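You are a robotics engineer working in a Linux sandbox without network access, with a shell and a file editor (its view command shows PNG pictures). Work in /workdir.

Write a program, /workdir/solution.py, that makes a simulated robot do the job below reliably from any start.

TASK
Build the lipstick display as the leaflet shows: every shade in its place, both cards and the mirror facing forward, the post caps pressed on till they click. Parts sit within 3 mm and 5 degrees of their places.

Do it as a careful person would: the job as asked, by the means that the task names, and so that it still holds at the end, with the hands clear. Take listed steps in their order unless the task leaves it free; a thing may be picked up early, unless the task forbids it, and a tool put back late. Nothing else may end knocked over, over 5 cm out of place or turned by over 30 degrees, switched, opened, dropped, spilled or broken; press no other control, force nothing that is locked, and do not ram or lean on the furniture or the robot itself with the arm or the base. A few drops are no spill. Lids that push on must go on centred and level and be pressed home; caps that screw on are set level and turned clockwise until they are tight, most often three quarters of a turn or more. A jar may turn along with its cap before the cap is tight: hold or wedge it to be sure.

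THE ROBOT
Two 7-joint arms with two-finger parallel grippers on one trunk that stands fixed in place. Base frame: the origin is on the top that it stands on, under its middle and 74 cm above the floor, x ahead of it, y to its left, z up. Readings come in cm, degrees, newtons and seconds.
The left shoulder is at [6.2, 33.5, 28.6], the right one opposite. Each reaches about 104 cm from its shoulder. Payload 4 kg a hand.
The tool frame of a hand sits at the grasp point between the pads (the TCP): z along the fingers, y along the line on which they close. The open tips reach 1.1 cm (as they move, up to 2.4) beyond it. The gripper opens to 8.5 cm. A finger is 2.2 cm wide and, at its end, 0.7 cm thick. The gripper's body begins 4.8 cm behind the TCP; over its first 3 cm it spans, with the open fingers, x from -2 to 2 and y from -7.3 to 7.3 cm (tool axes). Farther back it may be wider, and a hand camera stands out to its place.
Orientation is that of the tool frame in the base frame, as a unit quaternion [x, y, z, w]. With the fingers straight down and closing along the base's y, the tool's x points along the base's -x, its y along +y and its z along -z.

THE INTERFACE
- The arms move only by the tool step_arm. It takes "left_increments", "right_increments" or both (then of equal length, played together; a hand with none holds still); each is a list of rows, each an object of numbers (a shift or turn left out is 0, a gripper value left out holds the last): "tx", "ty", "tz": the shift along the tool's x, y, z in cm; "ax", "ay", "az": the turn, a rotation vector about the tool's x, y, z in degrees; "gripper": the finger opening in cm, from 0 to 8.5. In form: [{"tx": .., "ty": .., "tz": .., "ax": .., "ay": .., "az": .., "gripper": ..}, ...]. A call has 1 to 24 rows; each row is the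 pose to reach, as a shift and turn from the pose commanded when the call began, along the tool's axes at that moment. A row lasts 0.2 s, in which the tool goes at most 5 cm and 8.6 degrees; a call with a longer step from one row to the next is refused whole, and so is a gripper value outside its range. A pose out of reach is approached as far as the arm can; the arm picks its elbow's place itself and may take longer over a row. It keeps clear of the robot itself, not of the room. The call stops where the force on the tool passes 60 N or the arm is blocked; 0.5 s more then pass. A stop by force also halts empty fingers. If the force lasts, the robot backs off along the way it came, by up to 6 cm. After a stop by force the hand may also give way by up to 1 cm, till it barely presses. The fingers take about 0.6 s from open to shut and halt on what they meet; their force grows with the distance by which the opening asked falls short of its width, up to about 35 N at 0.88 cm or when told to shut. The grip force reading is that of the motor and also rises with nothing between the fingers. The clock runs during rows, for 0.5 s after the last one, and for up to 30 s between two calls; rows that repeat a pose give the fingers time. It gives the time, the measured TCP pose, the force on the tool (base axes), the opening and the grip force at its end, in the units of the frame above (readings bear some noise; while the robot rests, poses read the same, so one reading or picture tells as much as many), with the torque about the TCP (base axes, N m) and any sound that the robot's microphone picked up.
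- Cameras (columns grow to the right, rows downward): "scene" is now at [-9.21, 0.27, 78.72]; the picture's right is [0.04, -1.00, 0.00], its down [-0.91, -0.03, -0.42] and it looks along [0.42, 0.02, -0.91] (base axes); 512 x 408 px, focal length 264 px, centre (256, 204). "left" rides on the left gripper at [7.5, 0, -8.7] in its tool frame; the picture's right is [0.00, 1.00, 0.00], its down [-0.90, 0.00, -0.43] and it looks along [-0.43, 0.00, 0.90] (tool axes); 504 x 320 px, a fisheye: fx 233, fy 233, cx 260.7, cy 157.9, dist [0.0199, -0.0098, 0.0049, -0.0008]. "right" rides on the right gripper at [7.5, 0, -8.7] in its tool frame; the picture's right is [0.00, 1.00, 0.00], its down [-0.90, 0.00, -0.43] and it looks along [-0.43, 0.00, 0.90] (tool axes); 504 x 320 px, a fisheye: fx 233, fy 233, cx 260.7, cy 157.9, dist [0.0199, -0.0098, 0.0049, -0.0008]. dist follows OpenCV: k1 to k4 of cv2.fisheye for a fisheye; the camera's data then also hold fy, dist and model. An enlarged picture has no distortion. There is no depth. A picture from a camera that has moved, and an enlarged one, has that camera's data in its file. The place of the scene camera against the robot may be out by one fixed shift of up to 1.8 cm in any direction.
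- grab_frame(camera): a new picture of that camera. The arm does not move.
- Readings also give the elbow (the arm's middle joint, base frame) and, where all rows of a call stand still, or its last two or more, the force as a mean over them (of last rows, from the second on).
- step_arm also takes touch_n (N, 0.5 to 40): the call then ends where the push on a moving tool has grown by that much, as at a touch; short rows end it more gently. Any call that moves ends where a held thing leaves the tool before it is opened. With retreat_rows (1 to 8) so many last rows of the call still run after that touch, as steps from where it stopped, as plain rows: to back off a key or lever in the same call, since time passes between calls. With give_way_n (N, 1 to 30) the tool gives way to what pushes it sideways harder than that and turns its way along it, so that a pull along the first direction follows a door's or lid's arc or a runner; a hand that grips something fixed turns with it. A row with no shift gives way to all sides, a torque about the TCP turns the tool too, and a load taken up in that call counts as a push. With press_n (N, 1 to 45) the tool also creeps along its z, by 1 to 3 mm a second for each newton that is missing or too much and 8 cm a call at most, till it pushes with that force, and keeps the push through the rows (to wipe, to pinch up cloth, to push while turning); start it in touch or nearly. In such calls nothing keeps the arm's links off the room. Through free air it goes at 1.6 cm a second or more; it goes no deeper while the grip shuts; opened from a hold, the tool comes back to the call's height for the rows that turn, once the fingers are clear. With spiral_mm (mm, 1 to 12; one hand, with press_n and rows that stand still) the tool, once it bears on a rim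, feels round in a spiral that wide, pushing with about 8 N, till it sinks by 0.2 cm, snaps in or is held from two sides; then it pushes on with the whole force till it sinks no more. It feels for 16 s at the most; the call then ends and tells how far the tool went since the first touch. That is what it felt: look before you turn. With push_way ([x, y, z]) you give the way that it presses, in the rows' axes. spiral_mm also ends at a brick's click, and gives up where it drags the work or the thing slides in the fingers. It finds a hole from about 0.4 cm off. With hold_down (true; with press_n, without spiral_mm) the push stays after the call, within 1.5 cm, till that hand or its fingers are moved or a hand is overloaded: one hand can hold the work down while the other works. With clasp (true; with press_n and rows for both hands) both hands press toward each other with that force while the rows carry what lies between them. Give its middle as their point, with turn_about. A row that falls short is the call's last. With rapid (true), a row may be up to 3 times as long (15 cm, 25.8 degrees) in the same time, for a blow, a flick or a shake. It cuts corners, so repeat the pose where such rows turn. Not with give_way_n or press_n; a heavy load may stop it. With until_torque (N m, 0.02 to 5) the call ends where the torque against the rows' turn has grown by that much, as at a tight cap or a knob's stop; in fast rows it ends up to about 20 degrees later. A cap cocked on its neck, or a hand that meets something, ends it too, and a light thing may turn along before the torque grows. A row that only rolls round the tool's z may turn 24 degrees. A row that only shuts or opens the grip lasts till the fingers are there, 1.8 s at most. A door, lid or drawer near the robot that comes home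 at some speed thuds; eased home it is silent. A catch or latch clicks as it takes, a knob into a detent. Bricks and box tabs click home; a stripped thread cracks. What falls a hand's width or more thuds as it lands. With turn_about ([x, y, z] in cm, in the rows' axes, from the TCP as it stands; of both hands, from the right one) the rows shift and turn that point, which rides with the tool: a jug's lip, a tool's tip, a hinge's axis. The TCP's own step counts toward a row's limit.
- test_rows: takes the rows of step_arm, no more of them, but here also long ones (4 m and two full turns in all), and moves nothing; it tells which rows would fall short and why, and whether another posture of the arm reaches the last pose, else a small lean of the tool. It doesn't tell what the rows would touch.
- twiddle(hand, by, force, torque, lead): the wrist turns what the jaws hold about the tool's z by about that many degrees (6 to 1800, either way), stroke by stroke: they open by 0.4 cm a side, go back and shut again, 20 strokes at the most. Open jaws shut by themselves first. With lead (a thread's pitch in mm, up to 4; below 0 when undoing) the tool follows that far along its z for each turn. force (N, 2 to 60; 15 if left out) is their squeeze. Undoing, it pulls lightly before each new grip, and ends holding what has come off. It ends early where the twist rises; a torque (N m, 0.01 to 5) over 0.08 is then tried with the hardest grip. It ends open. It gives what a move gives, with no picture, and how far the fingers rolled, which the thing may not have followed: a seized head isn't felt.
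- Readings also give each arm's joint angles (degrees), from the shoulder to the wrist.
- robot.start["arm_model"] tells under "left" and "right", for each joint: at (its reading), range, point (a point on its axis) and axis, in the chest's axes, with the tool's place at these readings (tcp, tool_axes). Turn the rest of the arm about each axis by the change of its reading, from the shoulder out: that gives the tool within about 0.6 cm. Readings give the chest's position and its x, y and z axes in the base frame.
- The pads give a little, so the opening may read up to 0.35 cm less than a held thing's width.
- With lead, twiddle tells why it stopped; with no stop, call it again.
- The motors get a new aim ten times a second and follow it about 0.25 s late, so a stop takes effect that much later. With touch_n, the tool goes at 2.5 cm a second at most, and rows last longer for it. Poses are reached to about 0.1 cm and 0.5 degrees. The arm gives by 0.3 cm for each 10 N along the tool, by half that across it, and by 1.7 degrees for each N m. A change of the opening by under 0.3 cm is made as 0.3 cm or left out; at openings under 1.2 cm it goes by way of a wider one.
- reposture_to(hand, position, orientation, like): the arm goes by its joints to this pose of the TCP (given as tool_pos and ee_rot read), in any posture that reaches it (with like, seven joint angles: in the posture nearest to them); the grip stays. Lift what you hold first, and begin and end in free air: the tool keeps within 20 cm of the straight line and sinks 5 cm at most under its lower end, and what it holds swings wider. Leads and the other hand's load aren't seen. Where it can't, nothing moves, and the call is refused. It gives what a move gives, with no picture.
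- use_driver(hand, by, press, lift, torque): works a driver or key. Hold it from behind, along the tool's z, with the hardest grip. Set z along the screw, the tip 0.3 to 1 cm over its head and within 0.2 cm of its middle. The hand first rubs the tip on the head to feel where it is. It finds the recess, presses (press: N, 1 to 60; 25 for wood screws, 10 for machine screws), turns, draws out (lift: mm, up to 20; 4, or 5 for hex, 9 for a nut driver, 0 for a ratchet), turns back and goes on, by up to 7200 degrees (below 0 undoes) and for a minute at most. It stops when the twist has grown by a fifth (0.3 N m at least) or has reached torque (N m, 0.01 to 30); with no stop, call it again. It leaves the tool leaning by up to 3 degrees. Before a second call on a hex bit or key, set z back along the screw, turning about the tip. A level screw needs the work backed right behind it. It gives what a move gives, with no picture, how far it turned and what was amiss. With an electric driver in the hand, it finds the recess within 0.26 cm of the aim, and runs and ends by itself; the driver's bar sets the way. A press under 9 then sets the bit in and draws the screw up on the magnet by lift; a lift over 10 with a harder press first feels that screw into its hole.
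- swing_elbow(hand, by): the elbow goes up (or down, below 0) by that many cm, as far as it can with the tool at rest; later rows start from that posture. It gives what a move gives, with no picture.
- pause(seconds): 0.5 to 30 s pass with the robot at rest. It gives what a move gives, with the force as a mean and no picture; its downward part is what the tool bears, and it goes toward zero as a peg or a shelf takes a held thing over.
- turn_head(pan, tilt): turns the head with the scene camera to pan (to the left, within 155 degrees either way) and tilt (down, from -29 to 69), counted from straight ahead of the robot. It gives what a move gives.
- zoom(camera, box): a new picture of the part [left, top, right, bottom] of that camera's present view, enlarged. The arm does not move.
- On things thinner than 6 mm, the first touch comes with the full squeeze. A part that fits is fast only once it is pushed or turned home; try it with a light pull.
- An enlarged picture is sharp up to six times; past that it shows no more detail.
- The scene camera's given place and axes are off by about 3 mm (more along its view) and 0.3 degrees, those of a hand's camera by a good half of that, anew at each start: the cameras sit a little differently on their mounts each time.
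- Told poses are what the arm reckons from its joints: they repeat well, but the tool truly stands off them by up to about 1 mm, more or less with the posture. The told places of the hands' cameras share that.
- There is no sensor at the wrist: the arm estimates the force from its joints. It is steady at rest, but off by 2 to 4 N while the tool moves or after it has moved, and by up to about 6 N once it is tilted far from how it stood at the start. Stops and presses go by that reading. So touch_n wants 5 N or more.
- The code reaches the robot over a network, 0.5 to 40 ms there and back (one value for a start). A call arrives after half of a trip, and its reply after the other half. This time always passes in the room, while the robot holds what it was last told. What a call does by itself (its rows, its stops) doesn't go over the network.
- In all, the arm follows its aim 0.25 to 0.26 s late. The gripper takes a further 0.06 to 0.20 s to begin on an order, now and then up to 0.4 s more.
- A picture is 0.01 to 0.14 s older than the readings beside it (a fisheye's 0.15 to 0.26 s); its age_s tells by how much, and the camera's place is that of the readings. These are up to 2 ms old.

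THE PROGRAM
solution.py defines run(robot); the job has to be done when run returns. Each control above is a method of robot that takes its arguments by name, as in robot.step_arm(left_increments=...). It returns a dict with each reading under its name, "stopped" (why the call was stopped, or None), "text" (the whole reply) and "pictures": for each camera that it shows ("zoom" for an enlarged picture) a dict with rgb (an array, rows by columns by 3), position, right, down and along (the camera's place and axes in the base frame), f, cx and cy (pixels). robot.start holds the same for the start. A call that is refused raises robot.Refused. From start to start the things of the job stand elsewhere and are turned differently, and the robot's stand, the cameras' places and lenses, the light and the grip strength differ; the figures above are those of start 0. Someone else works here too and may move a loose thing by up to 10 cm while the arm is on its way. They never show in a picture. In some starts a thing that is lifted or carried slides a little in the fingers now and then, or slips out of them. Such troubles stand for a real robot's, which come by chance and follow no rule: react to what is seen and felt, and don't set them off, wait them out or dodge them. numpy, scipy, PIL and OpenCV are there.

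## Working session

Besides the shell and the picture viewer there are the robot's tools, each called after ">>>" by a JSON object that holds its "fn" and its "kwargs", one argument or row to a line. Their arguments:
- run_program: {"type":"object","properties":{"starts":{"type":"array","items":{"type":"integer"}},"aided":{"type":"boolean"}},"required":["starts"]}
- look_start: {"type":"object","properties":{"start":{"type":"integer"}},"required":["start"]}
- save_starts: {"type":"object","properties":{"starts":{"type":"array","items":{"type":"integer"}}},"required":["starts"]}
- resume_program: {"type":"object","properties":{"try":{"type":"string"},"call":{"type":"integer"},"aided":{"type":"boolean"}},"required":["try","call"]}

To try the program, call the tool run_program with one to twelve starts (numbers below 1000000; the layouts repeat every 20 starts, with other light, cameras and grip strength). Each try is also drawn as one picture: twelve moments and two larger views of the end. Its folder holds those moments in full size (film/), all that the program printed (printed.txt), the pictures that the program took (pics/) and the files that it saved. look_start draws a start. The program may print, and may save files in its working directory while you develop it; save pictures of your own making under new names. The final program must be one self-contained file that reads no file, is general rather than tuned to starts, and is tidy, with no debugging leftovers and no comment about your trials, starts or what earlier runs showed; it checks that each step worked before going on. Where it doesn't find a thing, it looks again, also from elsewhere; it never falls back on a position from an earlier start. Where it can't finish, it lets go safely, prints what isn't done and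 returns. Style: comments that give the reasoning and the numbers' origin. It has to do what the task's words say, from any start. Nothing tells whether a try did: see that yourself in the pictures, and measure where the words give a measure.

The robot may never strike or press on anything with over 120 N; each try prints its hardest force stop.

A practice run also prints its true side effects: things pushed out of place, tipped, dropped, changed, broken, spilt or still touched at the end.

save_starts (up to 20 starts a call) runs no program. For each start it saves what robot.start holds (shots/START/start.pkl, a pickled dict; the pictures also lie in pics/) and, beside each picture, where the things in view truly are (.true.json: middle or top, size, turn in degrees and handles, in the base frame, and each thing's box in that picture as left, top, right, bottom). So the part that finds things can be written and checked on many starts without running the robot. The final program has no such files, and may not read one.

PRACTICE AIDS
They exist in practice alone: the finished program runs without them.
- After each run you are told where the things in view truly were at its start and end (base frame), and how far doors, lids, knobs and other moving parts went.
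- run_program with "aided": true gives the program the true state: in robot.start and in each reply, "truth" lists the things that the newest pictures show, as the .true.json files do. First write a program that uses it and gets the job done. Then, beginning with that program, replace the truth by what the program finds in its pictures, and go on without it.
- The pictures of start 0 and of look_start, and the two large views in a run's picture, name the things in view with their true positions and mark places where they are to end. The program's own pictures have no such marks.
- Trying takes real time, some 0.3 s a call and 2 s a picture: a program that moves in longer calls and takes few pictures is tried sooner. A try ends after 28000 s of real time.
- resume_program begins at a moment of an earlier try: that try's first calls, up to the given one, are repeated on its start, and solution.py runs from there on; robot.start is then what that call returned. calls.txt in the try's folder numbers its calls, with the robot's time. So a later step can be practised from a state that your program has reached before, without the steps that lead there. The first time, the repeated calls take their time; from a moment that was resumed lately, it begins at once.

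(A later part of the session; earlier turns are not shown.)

```bash
cd /workdir; cat src/i_scene.py
```

```text
# ---------------------------------------------------------------------------------------------------------------------
# The robot in its scene: travelling and looking
# ---------------------------------------------------------------------------------------------------------------------

SURVEY_HEIGHT = 36.0
CARRY_STEP = 1.0    # 5 cm/s: a post that is dropped at over 12 cm/s has the energy to topple
SEEN = 0.4          # a thing that is in view shows 0.6 to 0.9 of its edges


def nearest(views, frame):
    """The three views that show a place from nearest."""
    place = frame[:3, 3]
    return sorted((view for view in views if view.holds(view.pixels(place))), key=lambda view: norm(view.eye - place))[:3]


def best_of(fits):
    return max(fits, key=lambda result: result[1])


def level(frame):
    """The upright frame at the same place."""
    return shift(*frame[:3, 3])


def facing_robot(thing, frame):
    """Of the turns that give a standing thing the same shape, the one with its face nearest to the robot."""
    yaw = yaw_of(frame)
    return frame @ turn(z=wrap(yaw, thing.period) - yaw) if thing.period and not lies(frame) else frame


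@dataclass
class Hold:
    arm: Arm
    thing: Thing
    grip: np.ndarray        # the thing's pose in the tool frame
    width: float
    rests: list             # where it was taken from, and where else it may come to rest if it slips out

    @property
    def pose(self):
        return self.arm.pose @ self.grip

    @property
    def overlap(self):
        """How far the fingertips reach down past the thing's top."""
        return carry(self.pose, self.thing.corners)[:, 2].max() - lowest(finger_solids(round(self.width, 1)), self.arm.pose)

    def hand_at(self, frame):
        return frame @ inverse(self.grip)


class Scene:
    def __init__(self, robot):
        self.arms = [Arm(robot, side) for side in ("left", "right")]
        self.base, self.rack, self.leaflet = base(), rack(), leaflet()
        self.posts, self.mirror = [post(), post()], mirror()
        self.header = card("header card", 21.7, 7.0, 4.0, 2.6, (6, 2, -2, -6))
        self.strip = card("shade strip", 21.6, 3.8, 1.3, 3.25, (9, 5.4, 1.8, -1.8, -5.4, -9))
        self.riser, self.pot, self.caps = riser(), pot(), [cap(), cap()]
        self.glosses = [gloss(shade) for shade in GLOSS_SHADES]
        self.lipsticks = [lipstick(shade) for shade in LIPSTICK_SHADES]
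        self.racked = [*self.posts, self.mirror, self.header, self.strip]
        self.loose = [self.riser, *self.glosses, *self.lipsticks, self.pot, *self.caps]
        self.body = robot_body(self.arms)
        self.things = [self.body, self.base, self.rack, self.leaflet, *self.racked, *self.loose]
        self.working = None     # the arm that is not parked
        self.hold = None
        self.done = set()       # the parts that are in their places
        self.first_views = []   # those of the survey
        self.bare = None        # how much each cell of the table looked bare in the survey
        self.table = None       # an outline that is known to lie on the table
        self.barred = {ROOMY: [], TIGHT: []}        # arms with poses that they have turned out not to reach

    def cloud(self, *without):
        return cloud_of(thing for thing in self.things if thing not in without)

    def screens(self, *without):
        return [solid for thing in self.things if thing.pose is not None and thing not in without
                for solid in placed(thing.solids, thing.pose)]

    def engage(self, arm):
        """Only one arm is over the table at a time."""
        if self.working not in (None, arm):
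            self.park(self.working)
        self.working = arm

    def can_go(self, arm, stops, solids, cloud, rooms=ROOMY):
        """Whether roomy ways lead from stop to stop, and the robot itself finds them within reach."""
        route = [arm.pose]
        for stop in stops:
            way = next(ways(arm, route[-1], stop, solids, cloud, rooms), None)
            if way is None:
                return False
            route += way + [stop]
        self.engage(arm)
        return arm.reaches(route[1:])

    def move(self, arm, way, **options):
        """A move through free air: nothing may stop it."""
        stopped = arm.follow(way, **options)
        self.check_hold()
        if stopped:
            raise Trouble(f"the {arm.side} arm was stopped: {stopped}")

    def check_hold(self):
        """The opening of a good hold stays the same within 0.1 cm."""
        if (hold := self.hold) and hold.arm.width < hold.width - 0.15:
            hold.arm.rest(1)        # the fingers may still be closing
            if hold.arm.width > 0.15:
                hold.width = hold.arm.width
                raise Trouble(f"the {hold.thing.name} has shifted in the fingers")
            self.hold = None
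            below = [frame for frame in hold.rests if norm((frame - hold.pose)[:2, 3]) < 3]
            raise Lost(f"the {hold.thing.name} has slipped out of the fingers",
                       *below or [shift(z=-hold.pose[2, 3]) @ hold.pose])

    def travel(self, arm, goal, opening=None):
        """Goes up, across and down to the goal, on a way that the robot has found within reach beforehand."""
        self.engage(arm)
        load = placed(self.hold.thing.solids, self.hold.grip) if self.hold else []
        solids = moving_hand_solids(arm.width, arm.width if opening is None else opening) + load
        choices = itertools.islice(ways(arm, arm.pose, goal, solids, self.cloud(), ROOMY + TIGHT, bool(load)), 12)
        way = next((way for way in choices if arm.reaches(way + [goal])), None)
        for barred in self.barred.values():     # till it has arrived
            barred.append((arm, goal))
        if way is None:
            raise Trouble(f"the {arm.side} arm finds no free way")
        self.move(arm, way[:1])
        self.move(arm, way[1:], step=CARRY_STEP if self.hold else 4.0, grip=opening)
        arm.raise_elbow()
        self.move(arm, [way[-1], goal], step=2.5)
        for barred in self.barred.values():
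            barred.pop()
        arm.rest()

    def go_to_any(self, hands, opening):
        """Brings a hand to the one of these poses that is easiest to get to; tells whether there was one."""
        cloud = self.cloud()
        choices = [(strain(arm, hand, opening, cloud) + 3 * (arm is not self.working)
                    + norm(turn_of(inverse(arm.pose) @ hand)) / 180, arm, hand) for arm in self.arms for hand in hands]
        for cost, arm, hand in sorted(choices, key=lambda choice: choice[0])[:6]:
            if cost < 8 and self.can_go(arm, [hand], hand_solids(opening), cloud):
                self.travel(arm, hand, opening)
                return True
        return False

    def park(self, arm):
        """Out to the side, so far that the elbow leans away from the other arm."""
        self.travel(arm, shift(4, 72 * arm.sign, SURVEY_HEIGHT) @ fingers_down(-90 * arm.sign), WIDE)
        self.working = None

    def sweep(self, arm):
        """Views of this arm's half of the table."""
        self.travel(arm, shift(2, 57 * arm.sign, SURVEY_HEIGHT) @ fingers_down(-90 * arm.sign), WIDE)
        views = arm.look_round()
        for x, y in ((28, 60), (28, 44), (28, 28), (28, 12), (28, -4), (10, 12)):
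            self.travel(arm, shift(x, y * arm.sign, SURVEY_HEIGHT) @ fingers_down(90 * arm.sign), WIDE)
            views += arm.look_round()
        return views

    def survey(self):
        for arm in self.arms:
            self.move(arm, [shift(z=SURVEY_HEIGHT - arm.pose[2, 3]) @ arm.pose])
        self.park(self.arms[1])
        views = {arm: self.sweep(arm) for arm in self.arms}
        chart = Chart(sum(views.values(), []))
        for thing, reach in ((self.base, 6), (self.rack, 6), (self.leaflet, 30)):
            score, thing.pose = chart.search(thing.patches, [turn(z=yaw) for yaw in range(-reach, reach + 1, 2)])[0]
            if score < 0.4:
                raise Trouble(f"the {thing.name} is not to be seen")
        self.fill_rack()
        for arm in self.arms[::-1]:
            self.calibrate(arm, views[arm], arm is self.arms[-1])
        self.first_views = views = sum(views.values(), [])
        self.rack.pose, _ = fit(self.rack.solids[:1], self.rack.pose, views, (0.8, 0.8, 0, 0, 0, 3))
        self.fill_rack()
        chart = Chart(views)
        for thing in self.loose:
            guesses = chart.search(thing.patches, thing.stances(), self.taken(thing), 3)
            found, quality = self.likeliest(thing, guesses, views)
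            thing.pose = facing_robot(thing, found) if quality > SEEN else None
        self.bare = chart.layer("bare", 0)
        # The floor may have the table's colour, but whatever lies between the things' feet is table.
        feet = self.cloud()
        self.table = cv2.convexHull(feet[feet[:, 2] < 1, :2].astype(np.float32))

    def fill_rack(self):
        for thing, place in zip(self.racked, RACK_PLACES):
            thing.pose = self.rack.pose @ shift(*place, RACK_FLOOR)

    def calibrate(self, arm, survey, first):
        """Finds how the camera sits on the hand, from views of the base with the hand turned all ways."""
        views, solids = [], self.base.solids
        self.engage(arm)
        for yaw, height in itertools.product(QUARTERS, (20, 32)):
            hand = self.base.pose @ shift(z=height) @ fingers_down(yaw) @ shift(x=height / 5 - 6)
            if strain(arm, hand, WIDE, self.cloud()) < 4 and clearance(hand_solids(WIDE), hand, self.cloud(), 2.5) > 2.2 \
                    and self.can_go(arm, [hand], hand_solids(WIDE), self.cloud(), ROOMY + TIGHT):
                self.travel(arm, hand, WIDE)
                views.append(arm.look(carry(self.base.pose, lattice((-8.5, 8.5), (-14, 14), [BASE_TOP]))))
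        views += [view for view in survey if view.holds(view.pixels(self.base.pose[:3, 3]), -100)]
        seen = []
        for view in views:
            own, _ = fit(solids, self.base.pose, [view], (0.9, 0.9, 0, 0, 0, 1.5))
            own, quality = fit(solids, own, [view], (0.2, 0.2, 0.5, 0.3, 0.3, 0.3))
            if quality > 0.45:
                seen.append(Edges(view, solids, own, 0.2))
                seen[-1].match(own, 0.03)
        if len(seen) < 4:
            raise Trouble("the base is not seen well enough to check the cameras")
        start = self.base.pose

        def misses(x):
            frame = moved(start, (*x[:2], 0, 0, 0, x[2]))
            return np.concatenate([edges.misses(frame, moved(edges.view.camera, x[3:])) for edges in seen])

        x = least_squares(misses, np.zeros(9), loss="soft_l1", f_scale=0.015).x
        found = moved(start, (*x[:2], 0, 0, 0, x[2]))
        if first:
            self.base.pose = found
        arm.offset = self.base.pose[:3, 3] - found[:3, 3]
        arm.mount = moved(arm.mount, x[3:])
        for view in survey:
            view.camera = shift(*arm.offset) @ moved(view.camera, x[3:])

    def taken(self, thing):
        """Where this thing cannot stand on the table, as something else is there."""
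        others = [other for other in self.loose + self.racked if other is not thing and other.pose is not None]
        return [solid for other in others for solid in placed(other.solids[:1], other.pose)] + \
            placed([box(18, 33, -1, 30)], self.base.pose) + placed([box(11, 25, -1, 30)], self.rack.pose) + \
            placed([box(16, 42, -1, 30, x=8)], self.leaflet.pose) + \
            [drum(9, -1, 30, *arm.shoulder[:2]) for arm in self.arms] + [drum(9, -1, 30), box(18, 5, -1, 30, x=-2)]

    def settle(self, thing, guess, views, reach, twist, lift=0):
        """The pose of a resting thing, which can only be off by a shift and a turn about the vertical. With a lift it
        may also be higher, and aslant if it lies."""
        way = guess[:3, np.argmax(thing.size)]
        frame = level(guess @ shift(*thing.middle)) @ turn(z=bearing_of(way) if abs(way[2]) < 0.9 else 0)
        twist = 0 if thing.period == 0 and abs(guess[2, 2]) > 0.99 else twist
        slants = lift * np.array([20 * thing.flat, 10 * (abs(way[2]) < 0.9)])
        found, quality = fit(placed(thing.solids, inverse(frame) @ guess), frame, views,
                             (reach, reach, lift, *slants, twist), self.screens(thing))
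        return found @ inverse(frame) @ guess, quality

    def likeliest(self, thing, guesses, views):
        """Of guesses scored by colour, the one that its edges bear out best, and the share of them that is found."""
        best = 0.0, None, 0.0
        for score, guess in sorted(guesses, key=lambda guess: -guess[0]):
            if score > max(best[0], 0.15):
                found, quality = self.settle(thing, guess, nearest(views, guess), 0.6, 15 if thing.period == 90 else 6)
                best = max(best, (score * quality, found, quality), key=lambda result: result[0])
        return best[1:]

    def look_at(self, arm, thing, frame, margin=0.6):
        return arm.look(carry(frame, thing.corners + margin * np.sign(thing.corners - thing.middle)))


# ---------------------------------------------------------------------------------------------------------------------
# Finding a thing again that has been moved or has fallen
# ---------------------------------------------------------------------------------------------------------------------

SURE = 0.5          # the share of edges from which on a thing is believed to be where nothing else vouches for it


def propped(thing, stance):
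    """The stance on the table and on base or rack; a thing that lies may also have one end up on something."""
    way = stance[:3, np.argmax(thing.size)]
    frames = [stance, shift(z=(BASE_TOP + RACK_TOP) / 2) @ stance]
    for pitch in (10, -10, 22, -22, 36, -36) if abs(way[2]) < 0.5 and thing.size.max() > 5 else ():
        frame = turn(*pitch * cross(way, UP)) @ stance
        frames.append(shift(*-carry(frame, thing.middle)[:2], -carry(frame, thing.skin)[:, 2].min()) @ frame)
    return frames


class Finder(Scene):
    def circle_round(self, thing, spot):
        """Close views of a spot from three sides, slanting by about 20 degrees so that they tell heights."""
        views, reach = [], thing.size.max() / 2 + 4
        for side in (0, 120, 240):
            cameras = [shift(*spot, 27) @ turn(z=side + aside) @ shift(x=-12) for aside in (0, 30, -30)]
            if self.go_to_any([camera @ fingers_down(yaw) @ shift(x=-CAMERA_MOUNT[0, 3])
                               for camera in cameras for yaw in (0, 40, -40, 80, -80)], WIDE):
                views.append(self.working.look(circle(reach, 1, *spot)))
        return views

    def parts_in_view(self, thing, margin):
        """The solids of the robot and of the other parts, grown by a margin for their shadows."""
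        return [solid for other in [self.body] + self.racked + self.loose if other is not thing and other.pose is not None
                for solid in placed(other.solids, other.pose, margin)]

    def agreement(self, thing, frame, views):
        return agreement(thing, frame, views, [placed(top.solids, top.pose)[0] for top in (self.base, self.rack)])

    def as_printed(self, thing, frame, views):
        """Of the four poses that give a card the same shape, the one that its print agrees with. A blank back leaves
        two of them; a card more likely tips over than spins round, so in doubt its ends stay where they were."""
        if not thing.flat:
            return frame
        twins = [frame @ thing.flipped(*axis) for axis in ((0, 0, 0), (0, 1, 0), (1, 0, 0), (0, 0, 1))]
        return twins[np.argmax(np.multiply([self.agreement(thing, twin, views) for twin in twins], (1.1, 1.08, 1, 1)))]

    def guesses(self, thing, spot, views):
        """The likeliest ways in which a thing may rest near a spot."""
        step = min(45 / thing.size.max(), 15)       # its ends move by 0.4 cm from one turn to the next
        stances = [frame for stance in thing.resting([(0, 0), *thing.sides], step) for frame in propped(thing, stance)]
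        found = sorted(scan(thing.solids, stances, views, spot, self.parts_in_view(thing, 0.1)), key=lambda guess: -guess[0])
        middles = [carry(frame, thing.middle) for _, frame in found]
        free = np.min([solid.gaps(middles) for solid in self.screens(thing) if solid.half.all()], axis=0) > 0.1
        found = [(score, self.as_printed(thing, frame, views)) for score, frame in list(itertools.compress(found, free))[:60]]
        found = sorted(found, key=lambda guess: -max(guess[0], 0) * self.agreement(thing, guess[1], views))
        return [frame for _, frame in found[:10]]

    def evidence(self, thing, frame, views):
        """How many edges speak for a pose: the thing's own that show, and those of base and rack that it would hide
        and that do not show."""
        screens, fixed = self.screens(thing), self.screens(*self.racked, *self.loose, self.body, self.leaflet)
        hidden = support(fixed, np.eye(4), views, screens) - \
            support(fixed, np.eye(4), views, screens + placed(thing.solids, frame))
        return max(support([*thing.solids, *thing.marks], frame, views, screens) - hidden, 0)

    def identify(self, thing, frames, views):
        """Takes the pose near one of the frames that the views bear out, if there is one, and tells whether there is."""
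        def best(frames):
            fits = [self.settle(thing, frame, views, 0.5, 6, 0.6) for frame in frames]
            fits = [(self.as_printed(thing, frame, views), quality) for frame, quality in fits]
            return max(fits, key=lambda fit: self.agreement(thing, fit[0], views) * self.evidence(thing, fit[0], views))

        if len(views) < 2 or not len(frames):
            return False
        found, quality = best(frames)
        flips = [thing.flipped(0, flip, 0) for flip in (0, 1)[:1 + lies(found)]]
        twins = [found @ flip @ turn(z=roll) for flip in flips for roll in QUARTERS] if thing.marks else [found]
        found, quality = best(twins)
        if quality > SURE and self.agreement(thing, found, views) > 0.24:
            thing.pose = found if thing.marks else facing_robot(thing, found)
            return True
        return False

    def spots_to_search(self, thing):
        """A lost thing's first haunt, then wherever the table has changed, then wherever the thing's colours show."""
        yield from (carry(frame, thing.middle)[:2] for frame in thing.haunts[:1])
        chart = Chart([view for arm in self.arms for view in self.sweep(arm)])
        self.check_neighbours(chart.views)
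        emptied = [solid for other, place in zip(self.racked, RACK_PLACES)
                   for solid in placed(other.solids, self.rack.pose @ shift(*place, RACK_FLOOR), 0.2)]
        yield from chart.changes(self.first_views, self.parts_in_view(thing, 0.8) + emptied)[:5]
        if thing.patches:
            yield from (frame[:2, 3] for _, frame in chart.search(thing.patches, thing.stances(), self.taken(thing), 3))

    def find(self, thing):
        for spot in self.spots_to_search(thing):
            views = self.circle_round(thing, spot)
            haunts = [frame for frame in thing.haunts if norm(carry(frame, thing.middle)[:2] - spot) < 4]
            if self.identify(thing, haunts + self.guesses(thing, spot, views), views):
                return self.check_neighbours(views)
        raise Trouble(f"the {thing.name} is nowhere to be seen")

    def check_neighbours(self, views):
        """A thing that falls may knock over others; those that the views miss at their places count as lost."""
        for thing in self.loose:
            if thing.pose is not None and thing not in self.done and len(near := nearest(views, thing.pose)) > 1:
                if 0 < self.settle(thing, thing.pose, near, 0.5, 3)[1] < SEEN:      # 0 if it is hidden
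                    thing.pose, thing.haunts = None, (thing.pose,)
```

```bash
cd /workdir; cat src/k_job.py; cat src/d_shapes.py
```

```text
# ---------------------------------------------------------------------------------------------------------------------
# The job
# ---------------------------------------------------------------------------------------------------------------------

ROUNDS = 8          # how often a part is tried


def stands_at(frame, place):
    return norm((frame - place)[:3, 3]) < 0.3 and tilt_of(frame) < 3


class Builder(Fetcher):
    @property
    def clicks(self):
        return sum(arm.clicks for arm in self.arms)

    def insert(self, thing, place, depth, holders):
        if not stands_at(thing.pose, place):        # one that slips out over its hole may drop in
            self.let_go(self.lower(self.fetch(thing, place), depth, holders))

    def into_base(self, thing, spot, yaw=0, rim=BASE_TOP):
        self.insert(thing, self.base.pose @ shift(*spot, FLOOR) @ turn(z=yaw), rim - FLOOR, [self.base])

    def into_riser(self, thing, hole):
        self.insert(thing, self.riser.pose @ shift(*hole, RISER_TOP - HOLE), HOLE, [self.riser])

    def slide_header(self, thing):
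        left, right = (post.pose[:3, 3] for post in self.posts)
        middle = shift(*(left + right) / 2) @ turn(z=bearing_of(left - right) - 90)
        self.insert(thing, middle @ shift(z=POST_TOP - GROOVE), GROOVE, self.posts)

    def cap_post(self, thing, holder, clicks):
        """Sets a cap on its peg and presses it with the shut fingertips till there are more clicks than before."""
        self.insert(thing, holder.pose @ shift(z=POST_TOP), PEG, [holder])
        over = level(thing.pose) @ shift(z=CAP_TOP + finger_reach(0) + 3)
        if not self.go_to_any([over @ fingers_down(yaw) for yaw in range(0, 360, 30)], 0.0):
            raise Trouble("no hand gets over the post cap")
        arm = self.working
        top = shift(z=-3) @ arm.pose
        self.move(arm, [shift(z=0.6) @ top])
        arm.touch(shift(z=-0.5) @ top)
        for force in (15, 25, 35, 45):
            if self.clicks == clicks:
                arm.press(force)
        self.move(arm, [shift(z=5) @ top], step=1.0)
        if self.clicks == clicks:
            raise Lost("the post cap did not click", thing.pose)

    def set_riser(self, thing):
        """The header card leaves no room for an upright hand over the riser's recess. So the riser goes in leaning
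        forward, as deep as the recess takes it that way, and slides home when it is let go."""
        home = self.base.pose @ shift(*RISER_PLACE, FLOOR)
        if stands_at(thing.pose, home):
            return
        entry = self.base.pose @ shift(*RISER_PLACE, BASE_TOP) @ shift(x=-2.05) @ turn(y=-8.6) @ shift(2, 0, -0.85)
        place = self.fetch(thing, entry)
        hold, arm = self.hold, self.hold.arm
        hold.rests += [home, place]
        self.travel(arm, hold.hand_at(shift(-0.5, 0, 2) @ place))
        self.regard()
        place = self.sight(place, 1, [self.base])
        self.move(arm, [hold.hand_at(shift(z=1.2) @ place)])
        arm.touch(hold.hand_at(place))
        view = self.let_go(home, (-0.2, 0, 1.2))
        found, _ = best_of(fit(thing.solids, frame, [view], (0.2, 0.1, 0.5, 2, 4, 0.3), self.screens(thing))
                           for frame in (thing.pose, entry))
        if not stands_at(found, home):
            thing.pose = found
            raise Trouble("the gloss riser has not slid home")

    def steps(self):
        """The leaflet's seven steps. Each gives its parts, each with how it goes in, and the parts that it rests on."""
        yield {post: partial(self.into_base, spot=spot, yaw=yaw, rim=SOCKET_TOP)
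               for post, spot, yaw in zip(self.posts, SOCKETS, (0, 180))}, []
        yield {self.header: self.slide_header}, self.posts
        for cap, post in zip(self.caps, self.posts):
            yield {cap: partial(self.cap_post, holder=post, clicks=self.clicks)}, [self.header]
        yield {self.riser: self.set_riser}, []
        yield {gloss: partial(self.into_riser, hole=hole) for gloss, hole in zip(self.glosses, RISER_HOLES)}, [self.riser]
        for parts in (zip((self.mirror, self.strip, self.pot), (MIRROR_PLACE, STRIP_PLACE, POT_PLACE)),
                      zip(self.lipsticks, RINGS)):
            yield {thing: partial(self.into_base, spot=spot) for thing, spot in parts}, []

    def works(self, task, thing):
        """Runs a task on a part. If it goes wrong, that is told and the hand rises clear."""
        try:
            task(thing)
            return True
        except Trouble as trouble:
            print(f"Trouble: {trouble}.")
            if isinstance(trouble, Lost):
                thing.pose, thing.haunts = None, trouble.haunts
            if (arm := self.working) and arm.pose[2, 3] < 2 * OVER_PARTS:
                arm.follow([shift(z=np.clip(arm.headroom(arm.pose), 0, 5)) @ arm.pose], step=1.0)
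            return False

    def attempt(self, thing, action):
        """Tries to put in one part. After a failure the hand is freed, and lost parts are looked for at once, lest the
        hand knock them over."""
        known = [other for other in self.loose if other is not thing and other.pose is not None]
        if thing.pose is not None and self.works(action, thing):
            self.done.add(thing)
        if self.hold:
            self.works(self.put_back, thing)
        for other in [thing] + known:
            if other.pose is None:
                self.works(self.find, other)

    def build(self):
        """Works through the steps; within one, a part that fails waits till the others are out of its way. What is
        still left at the end is tried again, as the table is clear by then."""
        self.survey()
        for parts, supports in itertools.chain(self.steps(), self.steps()):
            barred = {thing: {ROOMY: [], TIGHT: []} for thing in parts}
            for _, thing in itertools.product(range(ROUNDS), parts):
                if thing not in self.done and self.done.issuperset(supports):
                    self.barred = barred[thing]
                    self.attempt(thing, parts[thing])
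        self.engage(None)


def run(robot):
    builder = Builder(robot)
    try:
        builder.build()
    except Trouble as trouble:
        print(f"Trouble: {trouble}.")
    missing = [thing.name for thing in builder.racked + builder.loose if thing not in builder.done]
    print(f"Not done: {', '.join(missing)}." if missing else "The display is built.")


# ---------------------------------------------------------------------------------------------------------------------
# Shapes: every thing is a few boxes and drums. They serve both to find it in a picture and to keep clear of it.
# ---------------------------------------------------------------------------------------------------------------------

def circle(radius, z, x=0.0, y=0.0, count=12):
    angles = np.arange(count) * 2 * np.pi / count
    return np.c_[x + radius * np.cos(angles), y + radius * np.sin(angles), np.full(count, z)]


def lattice(xs, ys, zs):
    return np.array(list(itertools.product(xs, ys, zs)), float)


def line(middle, way, half):
    """Points along an edge, short of its rounded corners, and the way from each to the next."""
    reach = max(half - 0.15, half / 3)
    steps = np.linspace(-reach, reach, 8 if reach < 3 else 16)
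    return middle + steps[:, None] * way, np.tile(way * (steps[1] - steps[0]), (len(steps), 1))


@dataclass
class Solid:
    shape: str              # "box" or "drum"; one of no height is a mere outline, such as the rim of a hole
    frame: np.ndarray       # its middle and axes in the frame of its thing
    half: np.ndarray
    sharp: bool = True      # whether its edges are known well enough to go by
    bevel: float = 0.0      # the radius to which a box's edges are rounded, or that of a dome that tops a drum

    def gaps(self, points):
        """How far the points lie outside it (below 0: inside)."""
        local = np.abs(carry(inverse(self.frame), points))
        over = local - self.half
        if self.shape == "drum":
            over = np.stack([norm(local[..., :2]) - self.half[0], over[..., 2]], -1)
        return norm(np.maximum(over, 0)) + np.minimum(over.max(-1), 0)

    def hides(self, points, eye):
        """Which points it hides from the eye. It is taken a little thinner, so that it does not hide its own edges."""
        half = self.half - 0.04 - 0.3 * self.bevel
        if half.min() <= 0:
            return np.zeros(len(points), bool)
        start = carry(inverse(self.frame), points)
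        way = carry(inverse(self.frame), eye) - start + 1e-9
        ends = np.sort([(-half - start) / way, (half - start) / way], axis=0)
        enter, leave = ends[0].max(-1), ends[1].min(-1)
        if self.shape == "drum":
            square = (way[:, :2] ** 2).sum(-1)
            middle = -(start * way)[:, :2].sum(-1) / square
            chord = middle ** 2 - ((start[:, :2] ** 2).sum(-1) - half[0] ** 2) / square
            chord = np.sign(chord) * np.sqrt(np.abs(chord))
            enter, leave = np.maximum(enter, middle - chord), np.minimum(leave, middle + chord)
        return np.maximum(enter, 0) < np.minimum(leave, 1)

    def edges(self, eye):
        """Points on the edges that face the eye, and for each the way to the next one along its edge."""
        pieces = (self.box_edges if self.shape == "box" else self.drum_edges)(carry(inverse(self.frame), eye))
        points, ways = map(np.vstack, zip(*pieces, np.zeros((2, 0, 3))))
        return carry(self.frame, points), ways @ self.frame[:3, :3].T

    def box_edges(self, eye):
        half, axes = self.half, np.eye(3)
        for axis in range(3 if half[2] else 2):
            one, two = (other for other in range(3) if other != axis)
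            for a, b in itertools.product((1, -1), (1, -1) if half[two] else (1,)):
                faces = int(a * eye[one] > half[one]) + int(b * eye[two] > half[two])
                outward = a * axes[one] + b * axes[two]
                core = outward * (half - self.bevel)
                if faces == 1:      # an outline lies where the line of sight grazes the rounding
                    graze = cross(axes[axis], eye - core)
                    outward = graze * np.sign(graze @ outward)
                if faces:
                    yield line(core + self.bevel * unit(outward), axes[axis], half[axis])

    def drum_edges(self, eye):
        (radius, _, half), ring, arc = self.half, circle(1, 0, count=30), np.radians(12) * self.half[0]
        for level in (-1,) if self.bevel else (1, -1) if half else (1,):
            seen = ring[(ring @ eye > radius) | (level * eye[2] > half)]
            yield radius * seen + level * half * UP, arc * seen[:, (1, 0, 2)] * (-1, 1, 0)
        for side in (1, -1) if half and norm(eye[:2]) > radius else ():
            angle = np.arctan2(eye[1], eye[0]) + side * np.arccos(radius / norm(eye[:2]))
            yield line((radius * np.cos(angle), radius * np.sin(angle), -self.bevel / 2), UP, half - self.bevel / 2)
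        if self.bevel:
            centre = (half - radius) * UP
            toward, share = unit(eye - centre), radius / norm(eye - centre)
            across = unit(cross(toward, (0.6, 0.8, 0)))
            ring = ring @ np.array([across, cross(toward, across), toward])
            outline = radius * (share * toward + np.sqrt(1 - share ** 2) * ring)
            yield (centre + outline)[outline[:, 2] > 0], arc * np.cross(toward, ring)[outline[:, 2] > 0]

    def skin(self, spacing):
        """Points all over its surface."""
        steps = [np.linspace(-1, 1, int(np.ceil(2 * half / spacing)) + 1 + (self.shape == "drum")) for half in self.half]
        grid = np.array(list(itertools.product(*steps)))
        grid = grid[np.abs(grid).max(-1) == 1]
        if self.shape == "drum":
            grid[:, :2] = unit(grid[:, :2]) * np.abs(grid[:, :2]).max(-1, keepdims=True)
        return carry(self.frame, grid * self.half)


def box(depth, width, low, high, x=0.0, y=0.0, sharp=True, bevel=0.0):
    return Solid("box", shift(x, y, (low + high) / 2), np.array([depth, width, high - low]) / 2, sharp, bevel)


def drum(diameter, low, high, x=0.0, y=0.0, sharp=True, bevel=0.0):
    return Solid("drum", shift(x, y, (low + high) / 2), np.array([diameter, diameter, high - low]) / 2, sharp, bevel)


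def placed(solids, frame, grown=0.0):
    return [Solid(solid.shape, frame @ solid.frame, solid.half + grown, solid.sharp, solid.bevel) for solid in solids]
```

```bash
cd /workdir; cat src/e_parts.py
```

```text
def finger_reach(opening):
    """How far the fingertips reach beyond the TCP: they swing on links of 5.75 cm, from 1.1 cm when open to 2.4."""
    return np.sqrt(5.75 ** 2 - (3.7 - (8.54 - opening) / 2) ** 2) - 3.3


@lru_cache
def finger_solids(opening):
    """The fingers and the body between them in the tool frame, as measured in pictures that the other hand took."""
    tip, inner = finger_reach(opening), opening / 2
    solids = [box(3.8, 8.4, -9.7, -4.8)]
    for side in (1, -1):
        solids += [box(2.2, 0.7, tip - 0.7, tip, y=side * (inner + 0.35)),
                   box(2.2, 1.35, tip - 4.4, tip - 0.7, y=side * (inner + 0.675)),
                   box(2.8, 2.4, tip - 5.6, tip - 4.3, y=side * (inner + 1.5))]
        # Each finger's two links, as bars between their joints.
        for depth, *joints in ((2.8, (inner + 2.4, tip - 5.1), (6.05, -7.3)),
                               (3.8, (inner + 0.7, tip - 4.6), (1.3, -6.7))):
            start, end = (np.array([0, side * y, z]) for y, z in joints)
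            lean = np.degrees(np.arctan2(start[1] - end[1], end[2] - start[2]))
            solids.append(Solid("box", shift(*(start + end) / 2) @ turn(x=lean),
                                np.array([depth / 2, 0.6, norm(end - start) / 2 + 0.45])))
    return solids


@lru_cache
def hand_solids(opening):
    """The fingers, the wrist, a counterweight and the two cameras."""
    return finger_solids(opening) + [drum(7.5, -13, -9.7), drum(9.2, -31, -13), box(2.5, 2.6, -12, -8, x=-4.25),
                                     box(6.1, 2.6, -12.5, -9, x=6.75), box(4.1, 9.2, -18, -13, x=5.75)]


def moving_hand_solids(first, last):
    """The hand while its fingers go from one opening to another: as they close, their tips reach farther."""
    narrow, wide = sorted((round(first, 1), round(last, 1)))
    return hand_solids(wide) + ([box(2.2, wide + 1.4, -4.8, finger_reach(narrow))] if wide > narrow + 0.3 else [])


# ---------------------------------------------------------------------------------------------------------------------
# The things of the job, as measured in enlarged pictures. A thing's frame lies at the middle of its foot, with z up
# and its face toward -x.
# ---------------------------------------------------------------------------------------------------------------------

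# Red, green and blue as shares of those of the bare table.
COLOURS = {"red": (0.99, 0.30, 0.32), "orange": (1.2, 0.57, 0.46), "pink": (1.18, 0.74, 0.95),
           "purple": (0.5, 0.33, 0.48), "beige": (1.03, 0.76, 0.64), "brown": (0.56, 0.39, 0.34),
           "gold": (1.1, 0.92, 0.55), "rose": (1.11, 0.92, 0.96), "wood": (0.72, 0.6, 0.45)}
# The shades from left to right, as the leaflet's view from above shows them.
LIPSTICK_SHADES = ("red", "orange", "pink", "purple", "beige", "brown")
GLOSS_SHADES = ("pink", "orange", "red", "purple")

BASE_TOP, SOCKET_TOP, RACK_TOP, RACK_FLOOR = 2.6, 3.8, 2.3, 0.5
RINGS = [(-4.2, 9 - 3.6 * i) for i in range(6)]
SOCKETS = [(6.2, 11.5), (6.2, -11.5)]
RISER_PLACE, POT_PLACE, MIRROR_PLACE, STRIP_PLACE = (1, 0), (0, 12.8), (0, -12.8), (-7.3, 0)
RISER_HOLES = [(0, 6 - 4 * i) for i in range(4)]
RACK_PLACES = [(0, 8.5), (0, 2.5), (0, -7), (4.3, 0), (-4.3, 0)]     # the posts, mirror, header card and shade strip
RISER_TOP, POST_TOP, CAP_TOP = 4.4, 16.0, 2.3
FLOOR, GROOVE, PEG, HOLE = 0.8, 7.2, 0.8, 1.8
QUARTERS = (0, 90, 180, 270)


@dataclass
class Patch:
    """Points of a thing that show a colour, or with wanted=False points beside it that show any other."""
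    colour: str
    points: np.ndarray
    wanted: bool = True


@dataclass
class Grasp:
    hand: np.ndarray        # the tool's pose in the thing's frame
    width: float
    cost: float


@dataclass(eq=False)
class Thing:
    name: str
    solids: list
    patches: list = ()
    grasps: list = ()
    period: float = 360.0       # the turn about z after which it has the same shape; 0 if it is round
    slack: tuple = (1.3, 4)     # how much sliding and swinging between the pads to look for in a picture
    sides: list = ((90, 0),)    # how else it can rest: tipped by the first angle, after a turn about z by the second
    tells: list = ()            # patches that tell its ends, sides or shade apart however it rests
    low_grasps: list = ()       # the grasps for when it lies
    marks: list = ()            # outlines that tell its sides apart
    pose: np.ndarray = None     # None while it is held or lost
    haunts: tuple = ()          # where to look first once it is lost

    @cached_property
    def skin(self):
        spacing = 0.5 if max(solid.half.max() for solid in self.solids) < 20 else 1.5
        return np.vstack([solid.skin(spacing) for solid in self.solids if solid.half.all()])

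    @cached_property
    def corners(self):
        return lattice(*zip(self.skin.min(0), self.skin.max(0)))

    @cached_property
    def middle(self):
        return self.corners.mean(0)

    @cached_property
    def size(self):
        return np.ptp(self.corners, axis=0)

    @property
    def flat(self):
        return self.size[0] < 0.5

    @property
    def fallen(self):
        return lies(self.pose)

    @property
    def upside_down(self):
        return self.pose @ self.flipped(0, 1, 0)

    def stances(self):
        """How it can stand with its middle over the origin."""
        step = 15 if self.period == 90 else 5
        return [turn(z=yaw) for yaw in np.arange(-self.period / 2, self.period / 2, step)] or [np.eye(4)]

    def resting(self, sides, step):
        """How it can rest on these sides with its middle over the origin."""
        frames = [turn(y=tilt) @ turn(z=roll) @ shift(*-self.middle) for tilt, roll in sides]
        frames = [shift(z=-carry(frame, self.skin)[:, 2].min()) @ frame for frame in frames]
        yaws = np.arange(-90, 90 if self.flat else 270, step)       # print aside, half a turn leaves a card the same
        return [turn(z=yaw) @ frame for frame in frames for yaw in (yaws if self.period or abs(frame[2, 2]) < 0.5 else [0])]

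    def flipped(self, *axis):
        """Half a turn about this axis through the middle of its body."""
        return self.solids[0].frame @ turn(*np.multiply(axis, 180)) @ inverse(self.solids[0].frame)

    def spins(self):
        """The turns that make no difference to how it is held or placed."""
        return [turn(z=yaw) for yaw in range(0, 360, {0: 15, 180: 180}.get(self.period, 360))]


def lies(frame):
    return tilt_of(frame) > 45


def grasps(width, yaws, heights, pitches=(0, 10, -10, 20, -20, 30, -30, 40, 50), offset=0.0):
    """Grasps from above with the fingertips at one of the heights (the first holds best), upright or leaning about
    the middle of the pads' last 1.8 cm. offset moves the hand along the thing toward its camera's side."""
    return sorted((Grasp(shift(z=height + 0.9) @ turn(z=yaw) @ shift(x=-offset) @ fingers_down(0, pitch)
                         @ shift(z=0.9 - finger_reach(width)), width, abs(pitch) / 15 + 0.5 * rank)
                   for yaw in yaws for rank, height in enumerate(heights) for pitch in pitches),
                  key=lambda grasp: grasp.cost)


def low_grasps(width, yaws, heights, thickness=None, pitches=(45, 60, 70, 90, 120, 140)):
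    """Grasps across a lying thing, best at the first of the heights. Those that lean to its top share the quarter turn
    between taking it and setting it upright; the others only get it out of a tight place. Lying or standing, the
    corners of the fingertips, 1.1 cm from their middle, stay 0.2 cm over the table."""
    result = []
    for height, yaw, pitch, sign in itertools.product(heights, yaws, pitches, (1, -1)):
        sine, cosine = np.abs([np.sin(np.radians(pitch)), np.cos(np.radians(pitch))])
        past_axis = min(((thickness or width) / 2 - 0.2 - 1.1 * cosine) / sine, 0.9)
        middle = max(height, 0.2 + 1.1 * sine + past_axis * cosine) if pitch < 90 else height
        hand = shift(z=middle) @ fingers_down(yaw, sign * pitch) @ shift(z=past_axis - finger_reach(width))
        result.append(Grasp(hand, width, heights.index(height) / 2))
    return result


def end_grasps(width, yaws, length):
    """Grasps from end to end for a lying thing that has no room at its sides."""
    return [Grasp(shift(z=length / 2) @ fingers_down(yaw, 90) @ turn(z=roll)
                  @ shift(z=width / 2 - 0.3 - finger_reach(length)), length, 1) for yaw in yaws for roll in (90, -90)]


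def lipstick(shade):
    """A tube with a chamfered top; the four outlines are the edges of its gold band and its label."""
    solids = [drum(2.08, 0.1, 7.04), drum(1.93, 7.04, 7.2, sharp=False), drum(1.78, 7.2, 7.2)]
    top = [Patch(shade, circle(0.35, 7.2, count=6)), Patch(shade, circle(0.8, 7.2)),
           Patch(shade, circle(1.45, 7.2), False), Patch(shade, circle(2.2, 7.2), False),
           Patch("gold", circle(0.85, 7.8), False)]
    tells = [Patch(shade, np.vstack([circle(1.04, z) for z in (1, 2, 5.5, 6.5)] + [circle(0.5, 7.2)])),
             Patch("gold", circle(1.04, 2.88, count=24))]
    return Thing(f"{shade} lipstick", solids + [drum(2.08, z, z) for z in (2.96, 3.27, 3.55, 4.65)], top,
                 grasps(2.1, [0], (5.0, 5.7)), 0, tells=tells,
                 low_grasps=low_grasps(2.1, [0], (4.8, 6.3, 3.0, 1.0)) + end_grasps(2.1, [0], 7.2))


def gloss(shade):
    solids = [box(1.9, 1.9, 0, 5.28, bevel=0.18), box(1.9, 1.9, 5.2, 7.8, bevel=0.18), drum(1.4, 7.8, 7.8)]
    top = [Patch(shade, circle(0.35, 7.8, count=6)), Patch("gold", lattice((-0.7, 0.7), (-0.7, 0.7), [7.8])),
           Patch(shade, circle(1.1, 7.8), False)]
    tells = [Patch(shade, np.vstack([circle(0.95, z, count=4) for z in (0.5, 1.3, 2.1)] + [circle(0.35, 7.8)])),
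             Patch("gold", np.vstack([circle(0.95, z, count=4) for z in (5.7, 6.5, 7.3)] + [circle(1, 7.8, count=8)]))]
    return Thing(f"{shade} gloss", solids, top, grasps(1.9, QUARTERS, (5.7, 6.3)), 90,
                 tells=tells, low_grasps=low_grasps(1.9, (0, 180), (6.2, 3.8, 1.2)) + end_grasps(1.9, (0, 180), 7.8))


def cap():
    solids = [drum(2.4, 0, 2.2, bevel=1.2), *placed([drum(0.76, 0, 0)], turn(x=180))]
    top = [Patch("dark", circle(0.7, 1.3, count=8)), Patch("bare", circle(2.2, 1.3)),
           Patch("dark", circle(2.2, 1.3), False)]
    tells = [Patch("dark", np.vstack([circle(0.8, 0), circle(1.2, 0.7), circle(0.7, 1.98)]))]
    return Thing("post cap", solids, top, grasps(2.4, [0], [0.25], [0]) + grasps(2.4, [0], [0.65], (20, -20, 30, 40, 50)),
                 0, (1.0, 0), ((90, 0), (142, 0), (180, 0)), tells,
                 low_grasps(2.4, [0], [0.7]) + end_grasps(2.4, [0], CAP_TOP))


def pot():
    solids = [drum(3.62, 0, 5.4), drum(3.3, 5.4, 5.4), drum(2.9, 5.4, 6.8, sharp=False)]
    top = [Patch("speckled", circle(0.4, 6.0, count=6)), Patch("speckled", circle(1.0, 6.0)),
           Patch("bare", circle(2.6, 5.3)), Patch("speckled", circle(2.9, 5.3), False),
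           Patch("tinted", circle(1.0, 6.0), False)]
    return Thing("wand pot", solids, top, grasps(3.6, [0], (3.0, 3.6)), 0,
                 tells=[Patch("speckled", circle(1.45, 6.0))], low_grasps=low_grasps(3.6, [0], (3.6, 1.3)))


def riser():
    """From its side or its top, it is turned onto its end first and from there onto its foot."""
    holes, on_end = [y for _, y in RISER_HOLES], shift(0, 8.5, RISER_TOP / 2) @ turn(x=90)
    by_end = [Grasp(on_end @ grasp.hand, grasp.width, grasp.cost)
              for width, yaws, thickness in ((RISER_TOP, (0, 180), 4.0), (4.0, (90, 270), RISER_TOP))
              for grasp in low_grasps(width, yaws, (14.5, 8.5, 2.5), thickness, (30, 45, 60, 90, 120))]
    return Thing("gloss riser", [box(4, 17, 0, RISER_TOP)] + [box(2.04, 2.04, RISER_TOP, RISER_TOP, y=y) for y in holes],
                 [Patch("rose", lattice([x], range(-8, 9, 2), [RISER_TOP])) for x in (-1.5, 1.5)] +
                 [Patch("rose", lattice((-1, 0, 1), [y], [RISER_TOP])) for y in (-7.8, 0, 7.8)] +
                 [Patch("rose", lattice((-0.5, 0.5), holes, [RISER_TOP]), False),
                  Patch("rose", lattice((-2.6, 2.6), range(-8, 9, 2), [RISER_TOP]), False)],
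                 grasps(4.0, (90, 270), [2.7]), 180, sides=((90, 0), (180, 0), (90, 90)), low_grasps=by_end)


def post():
    """Its groove is on its -y side."""
    solids = [box(2, 2.41, 0, POST_TOP, bevel=0.16), drum(0.69, POST_TOP, 16.7), drum(0.56, 16.78, 16.78),
              box(0.5, 0.66, POST_TOP, POST_TOP, y=-0.86)]
    top = [Patch("gold", lattice((-0.6, 0.6), (-0.7, 0, 0.7), [POST_TOP])), Patch("gold", circle(2.0, POST_TOP), False)]
    groove = Solid("box", shift(0, -1.205, POST_TOP - GROOVE / 2) @ turn(x=90), np.array([0.25, GROOVE / 2, 0]))
    lying = [grasp for width, yaws, thickness in ((2.4, (0, 180), 2.0), (2.0, (90, 270), 2.4))
             for grasp in low_grasps(width, yaws, (10, 13, 6, 3, 15, 1), thickness, (45, 60, 70, 90, 120))]
    return Thing("post", solids, top, grasps(2.0, (90, 270), [13.0]), sides=[(90, roll) for roll in QUARTERS],
                 low_grasps=lying, marks=[groove])


def card(name, length, height, overlap, row, swatches):
    """The hand's camera sees a held card edge-on. With the card's end 1 cm beyond the camera, the end of its top edge
    stands out as one clean outline; its height and slope do not show. The swatches are printed at the height row on
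    its face, and its back is blank."""
    end, ys = length / 2, np.add.outer(swatches, (-1, 0, 1)).ravel()
    tells = [Patch("tinted", lattice([x], ys, (z - 0.15, z + 0.15)), x < 0)
             for x, z in ((-0.15, row), (0.15, row), (0.15, height - row))]
    return Thing(name, [box(0.3, length, 0, height)], slack=(0, 0), tells=tells,
                 sides=[(tilt, 0) for tilt in (45, 68, 90, 112, 135)],
                 grasps=grasps(0.3, (90, 270), [height - overlap], (0, -5, -10, -20), end - 8.5) +
                 grasps(0.3, (90, 270), [height - overlap], [8], end - 9.1),
                 low_grasps=[grasp for offset, pitches in ((end - 8.5, (0, -20)), (-2, (0, 20, -20)), (-6, (0, 20, 40)))
                             for grasp in grasps(0.3, (90, 270), [height - 1.3], pitches, offset)])


def mirror():
    """Stem and back are rose. The hand's camera sees only the rim of a held mirror, the same however it has swung."""
    disc = Solid("drum", shift(z=9.2) @ turn(y=90), np.array([2.97, 2.97, 0.4]))
    return Thing("mirror", [box(0.8, 1.38, 0, 6.3), disc], slack=(1.3, 0),
                 grasps=grasps(0.8, (90, 270), (9.3, 10.0), (0, 10, 20, 30, 40, -10, -20, -30)),
                 sides=((90, 0), (90, 180)),
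                 low_grasps=low_grasps(1.38, (0, 180), (3.5, 1.2), 0.8) + low_grasps(5.94, (0, 180), [9.2], 0.8, [90]),
                 tells=[Patch("rose", lattice([0.4 * side], (-1.5, 0, 1.5), (7.7, 9.2, 10.7)), side > 0) for side in (1, -1)])


def base():
    solids = [box(17, 32, 0, BASE_TOP), box(4.16, 17.16, BASE_TOP, BASE_TOP, *RISER_PLACE),
              box(0.42, 21.8, BASE_TOP, BASE_TOP, *STRIP_PLACE), drum(3.76, BASE_TOP, BASE_TOP, *POT_PLACE),
              box(0.9, 1.5, BASE_TOP, BASE_TOP, *MIRROR_PLACE)]
    solids += [drum(diameter, BASE_TOP, BASE_TOP, *place) for place in RINGS for diameter in (2.96, 2.38)]
    for place in SOCKETS:
        solids += [box(3.32, 3.72, BASE_TOP, SOCKET_TOP, *place), box(2.12, 2.52, SOCKET_TOP, SOCKET_TOP, *place)]
    rings = np.vstack([circle(1.34, BASE_TOP, *place) for place in RINGS])
    beyond = np.vstack([circle(1.34, BASE_TOP, -4.2, y) for y in (12.6, -12.6)])
    return Thing("base", solids, [Patch("tinted", rings[i:i + 24]) for i in (0, 24, 48)] +
                 [Patch("tinted", np.vstack([circle(0.6, BASE_TOP, *place, 4) for place in RINGS]), False),
                  Patch("tinted", beyond, False),
                  Patch("dark", lattice((-8, -6.4, -2, 4, 7.5), (-15, -7.2, 0, 7.2, 15), [BASE_TOP]))])


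def rack():
    beside = [lattice((-7, 7), range(-12, 13, 4), [RACK_TOP]), lattice(range(-4, 5, 2), (-14, 14), [RACK_TOP])]
    bolts = [drum(1.2, RACK_TOP, 2.8, y=y, sharp=False) for y in (11.3, -11.3)]
    return Thing("rack", [box(11, 25, 0, RACK_TOP), *bolts] + [box(0.42, 21.9, RACK_TOP, RACK_TOP, x) for x in (4.3, -4.3)],
                 [Patch("wood", lattice((-5, -2.5, 2.5, 5), ys, [RACK_TOP])) for ys in ((-12, -11), (-4, 4), (11, 12))]
                 + [Patch("wood", np.vstack(beside), False)])


def leaflet():
    """An A3 sheet on a stand, leaning back by 30 degrees. The black view from above, low on its right, marks it."""
    def on_sheet(ys, zs):
        return carry(turn(y=30), lattice([0], ys, zs))

    across = (-19, -16, -13.4, -11, -7.8)
    return Thing("leaflet", placed([box(2.4, 44, -1, 30.7, x=0.4)], turn(y=30)),
                 [Patch("dark", on_sheet(across, (1.75, 7.5))), Patch("dark", on_sheet((-18.8, -7.8), (2.9, 4.6, 6.35))),
                  Patch("dark", on_sheet((-3, -1, 1, 3), (2.3, 2.9))),
                  Patch("dark", on_sheet((-20.3, -6.2), (1.75, 4.6, 7.5)), False),
                  Patch("dark", on_sheet(across, (0.6, 10.4)), False)])


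def robot_body(arms):
    """The arms' columns and the mast of the head, with 0.5 cm to spare."""
    columns = [drum(width, low, high, *arm.shoulder[:2]) for arm in arms
               for width, low, high in ((10.4, 0, 19), (14, 19, 36))]
    pole = Solid("drum", shift(-7.5, 0, 41.5) @ turn(y=-13.4), np.array([2.5, 2.5, 33]))
    return Thing("robot", columns + [drum(11, 0, 4.5), box(19, 6, 0, 11, x=-2), pole], pose=np.eye(4))
```

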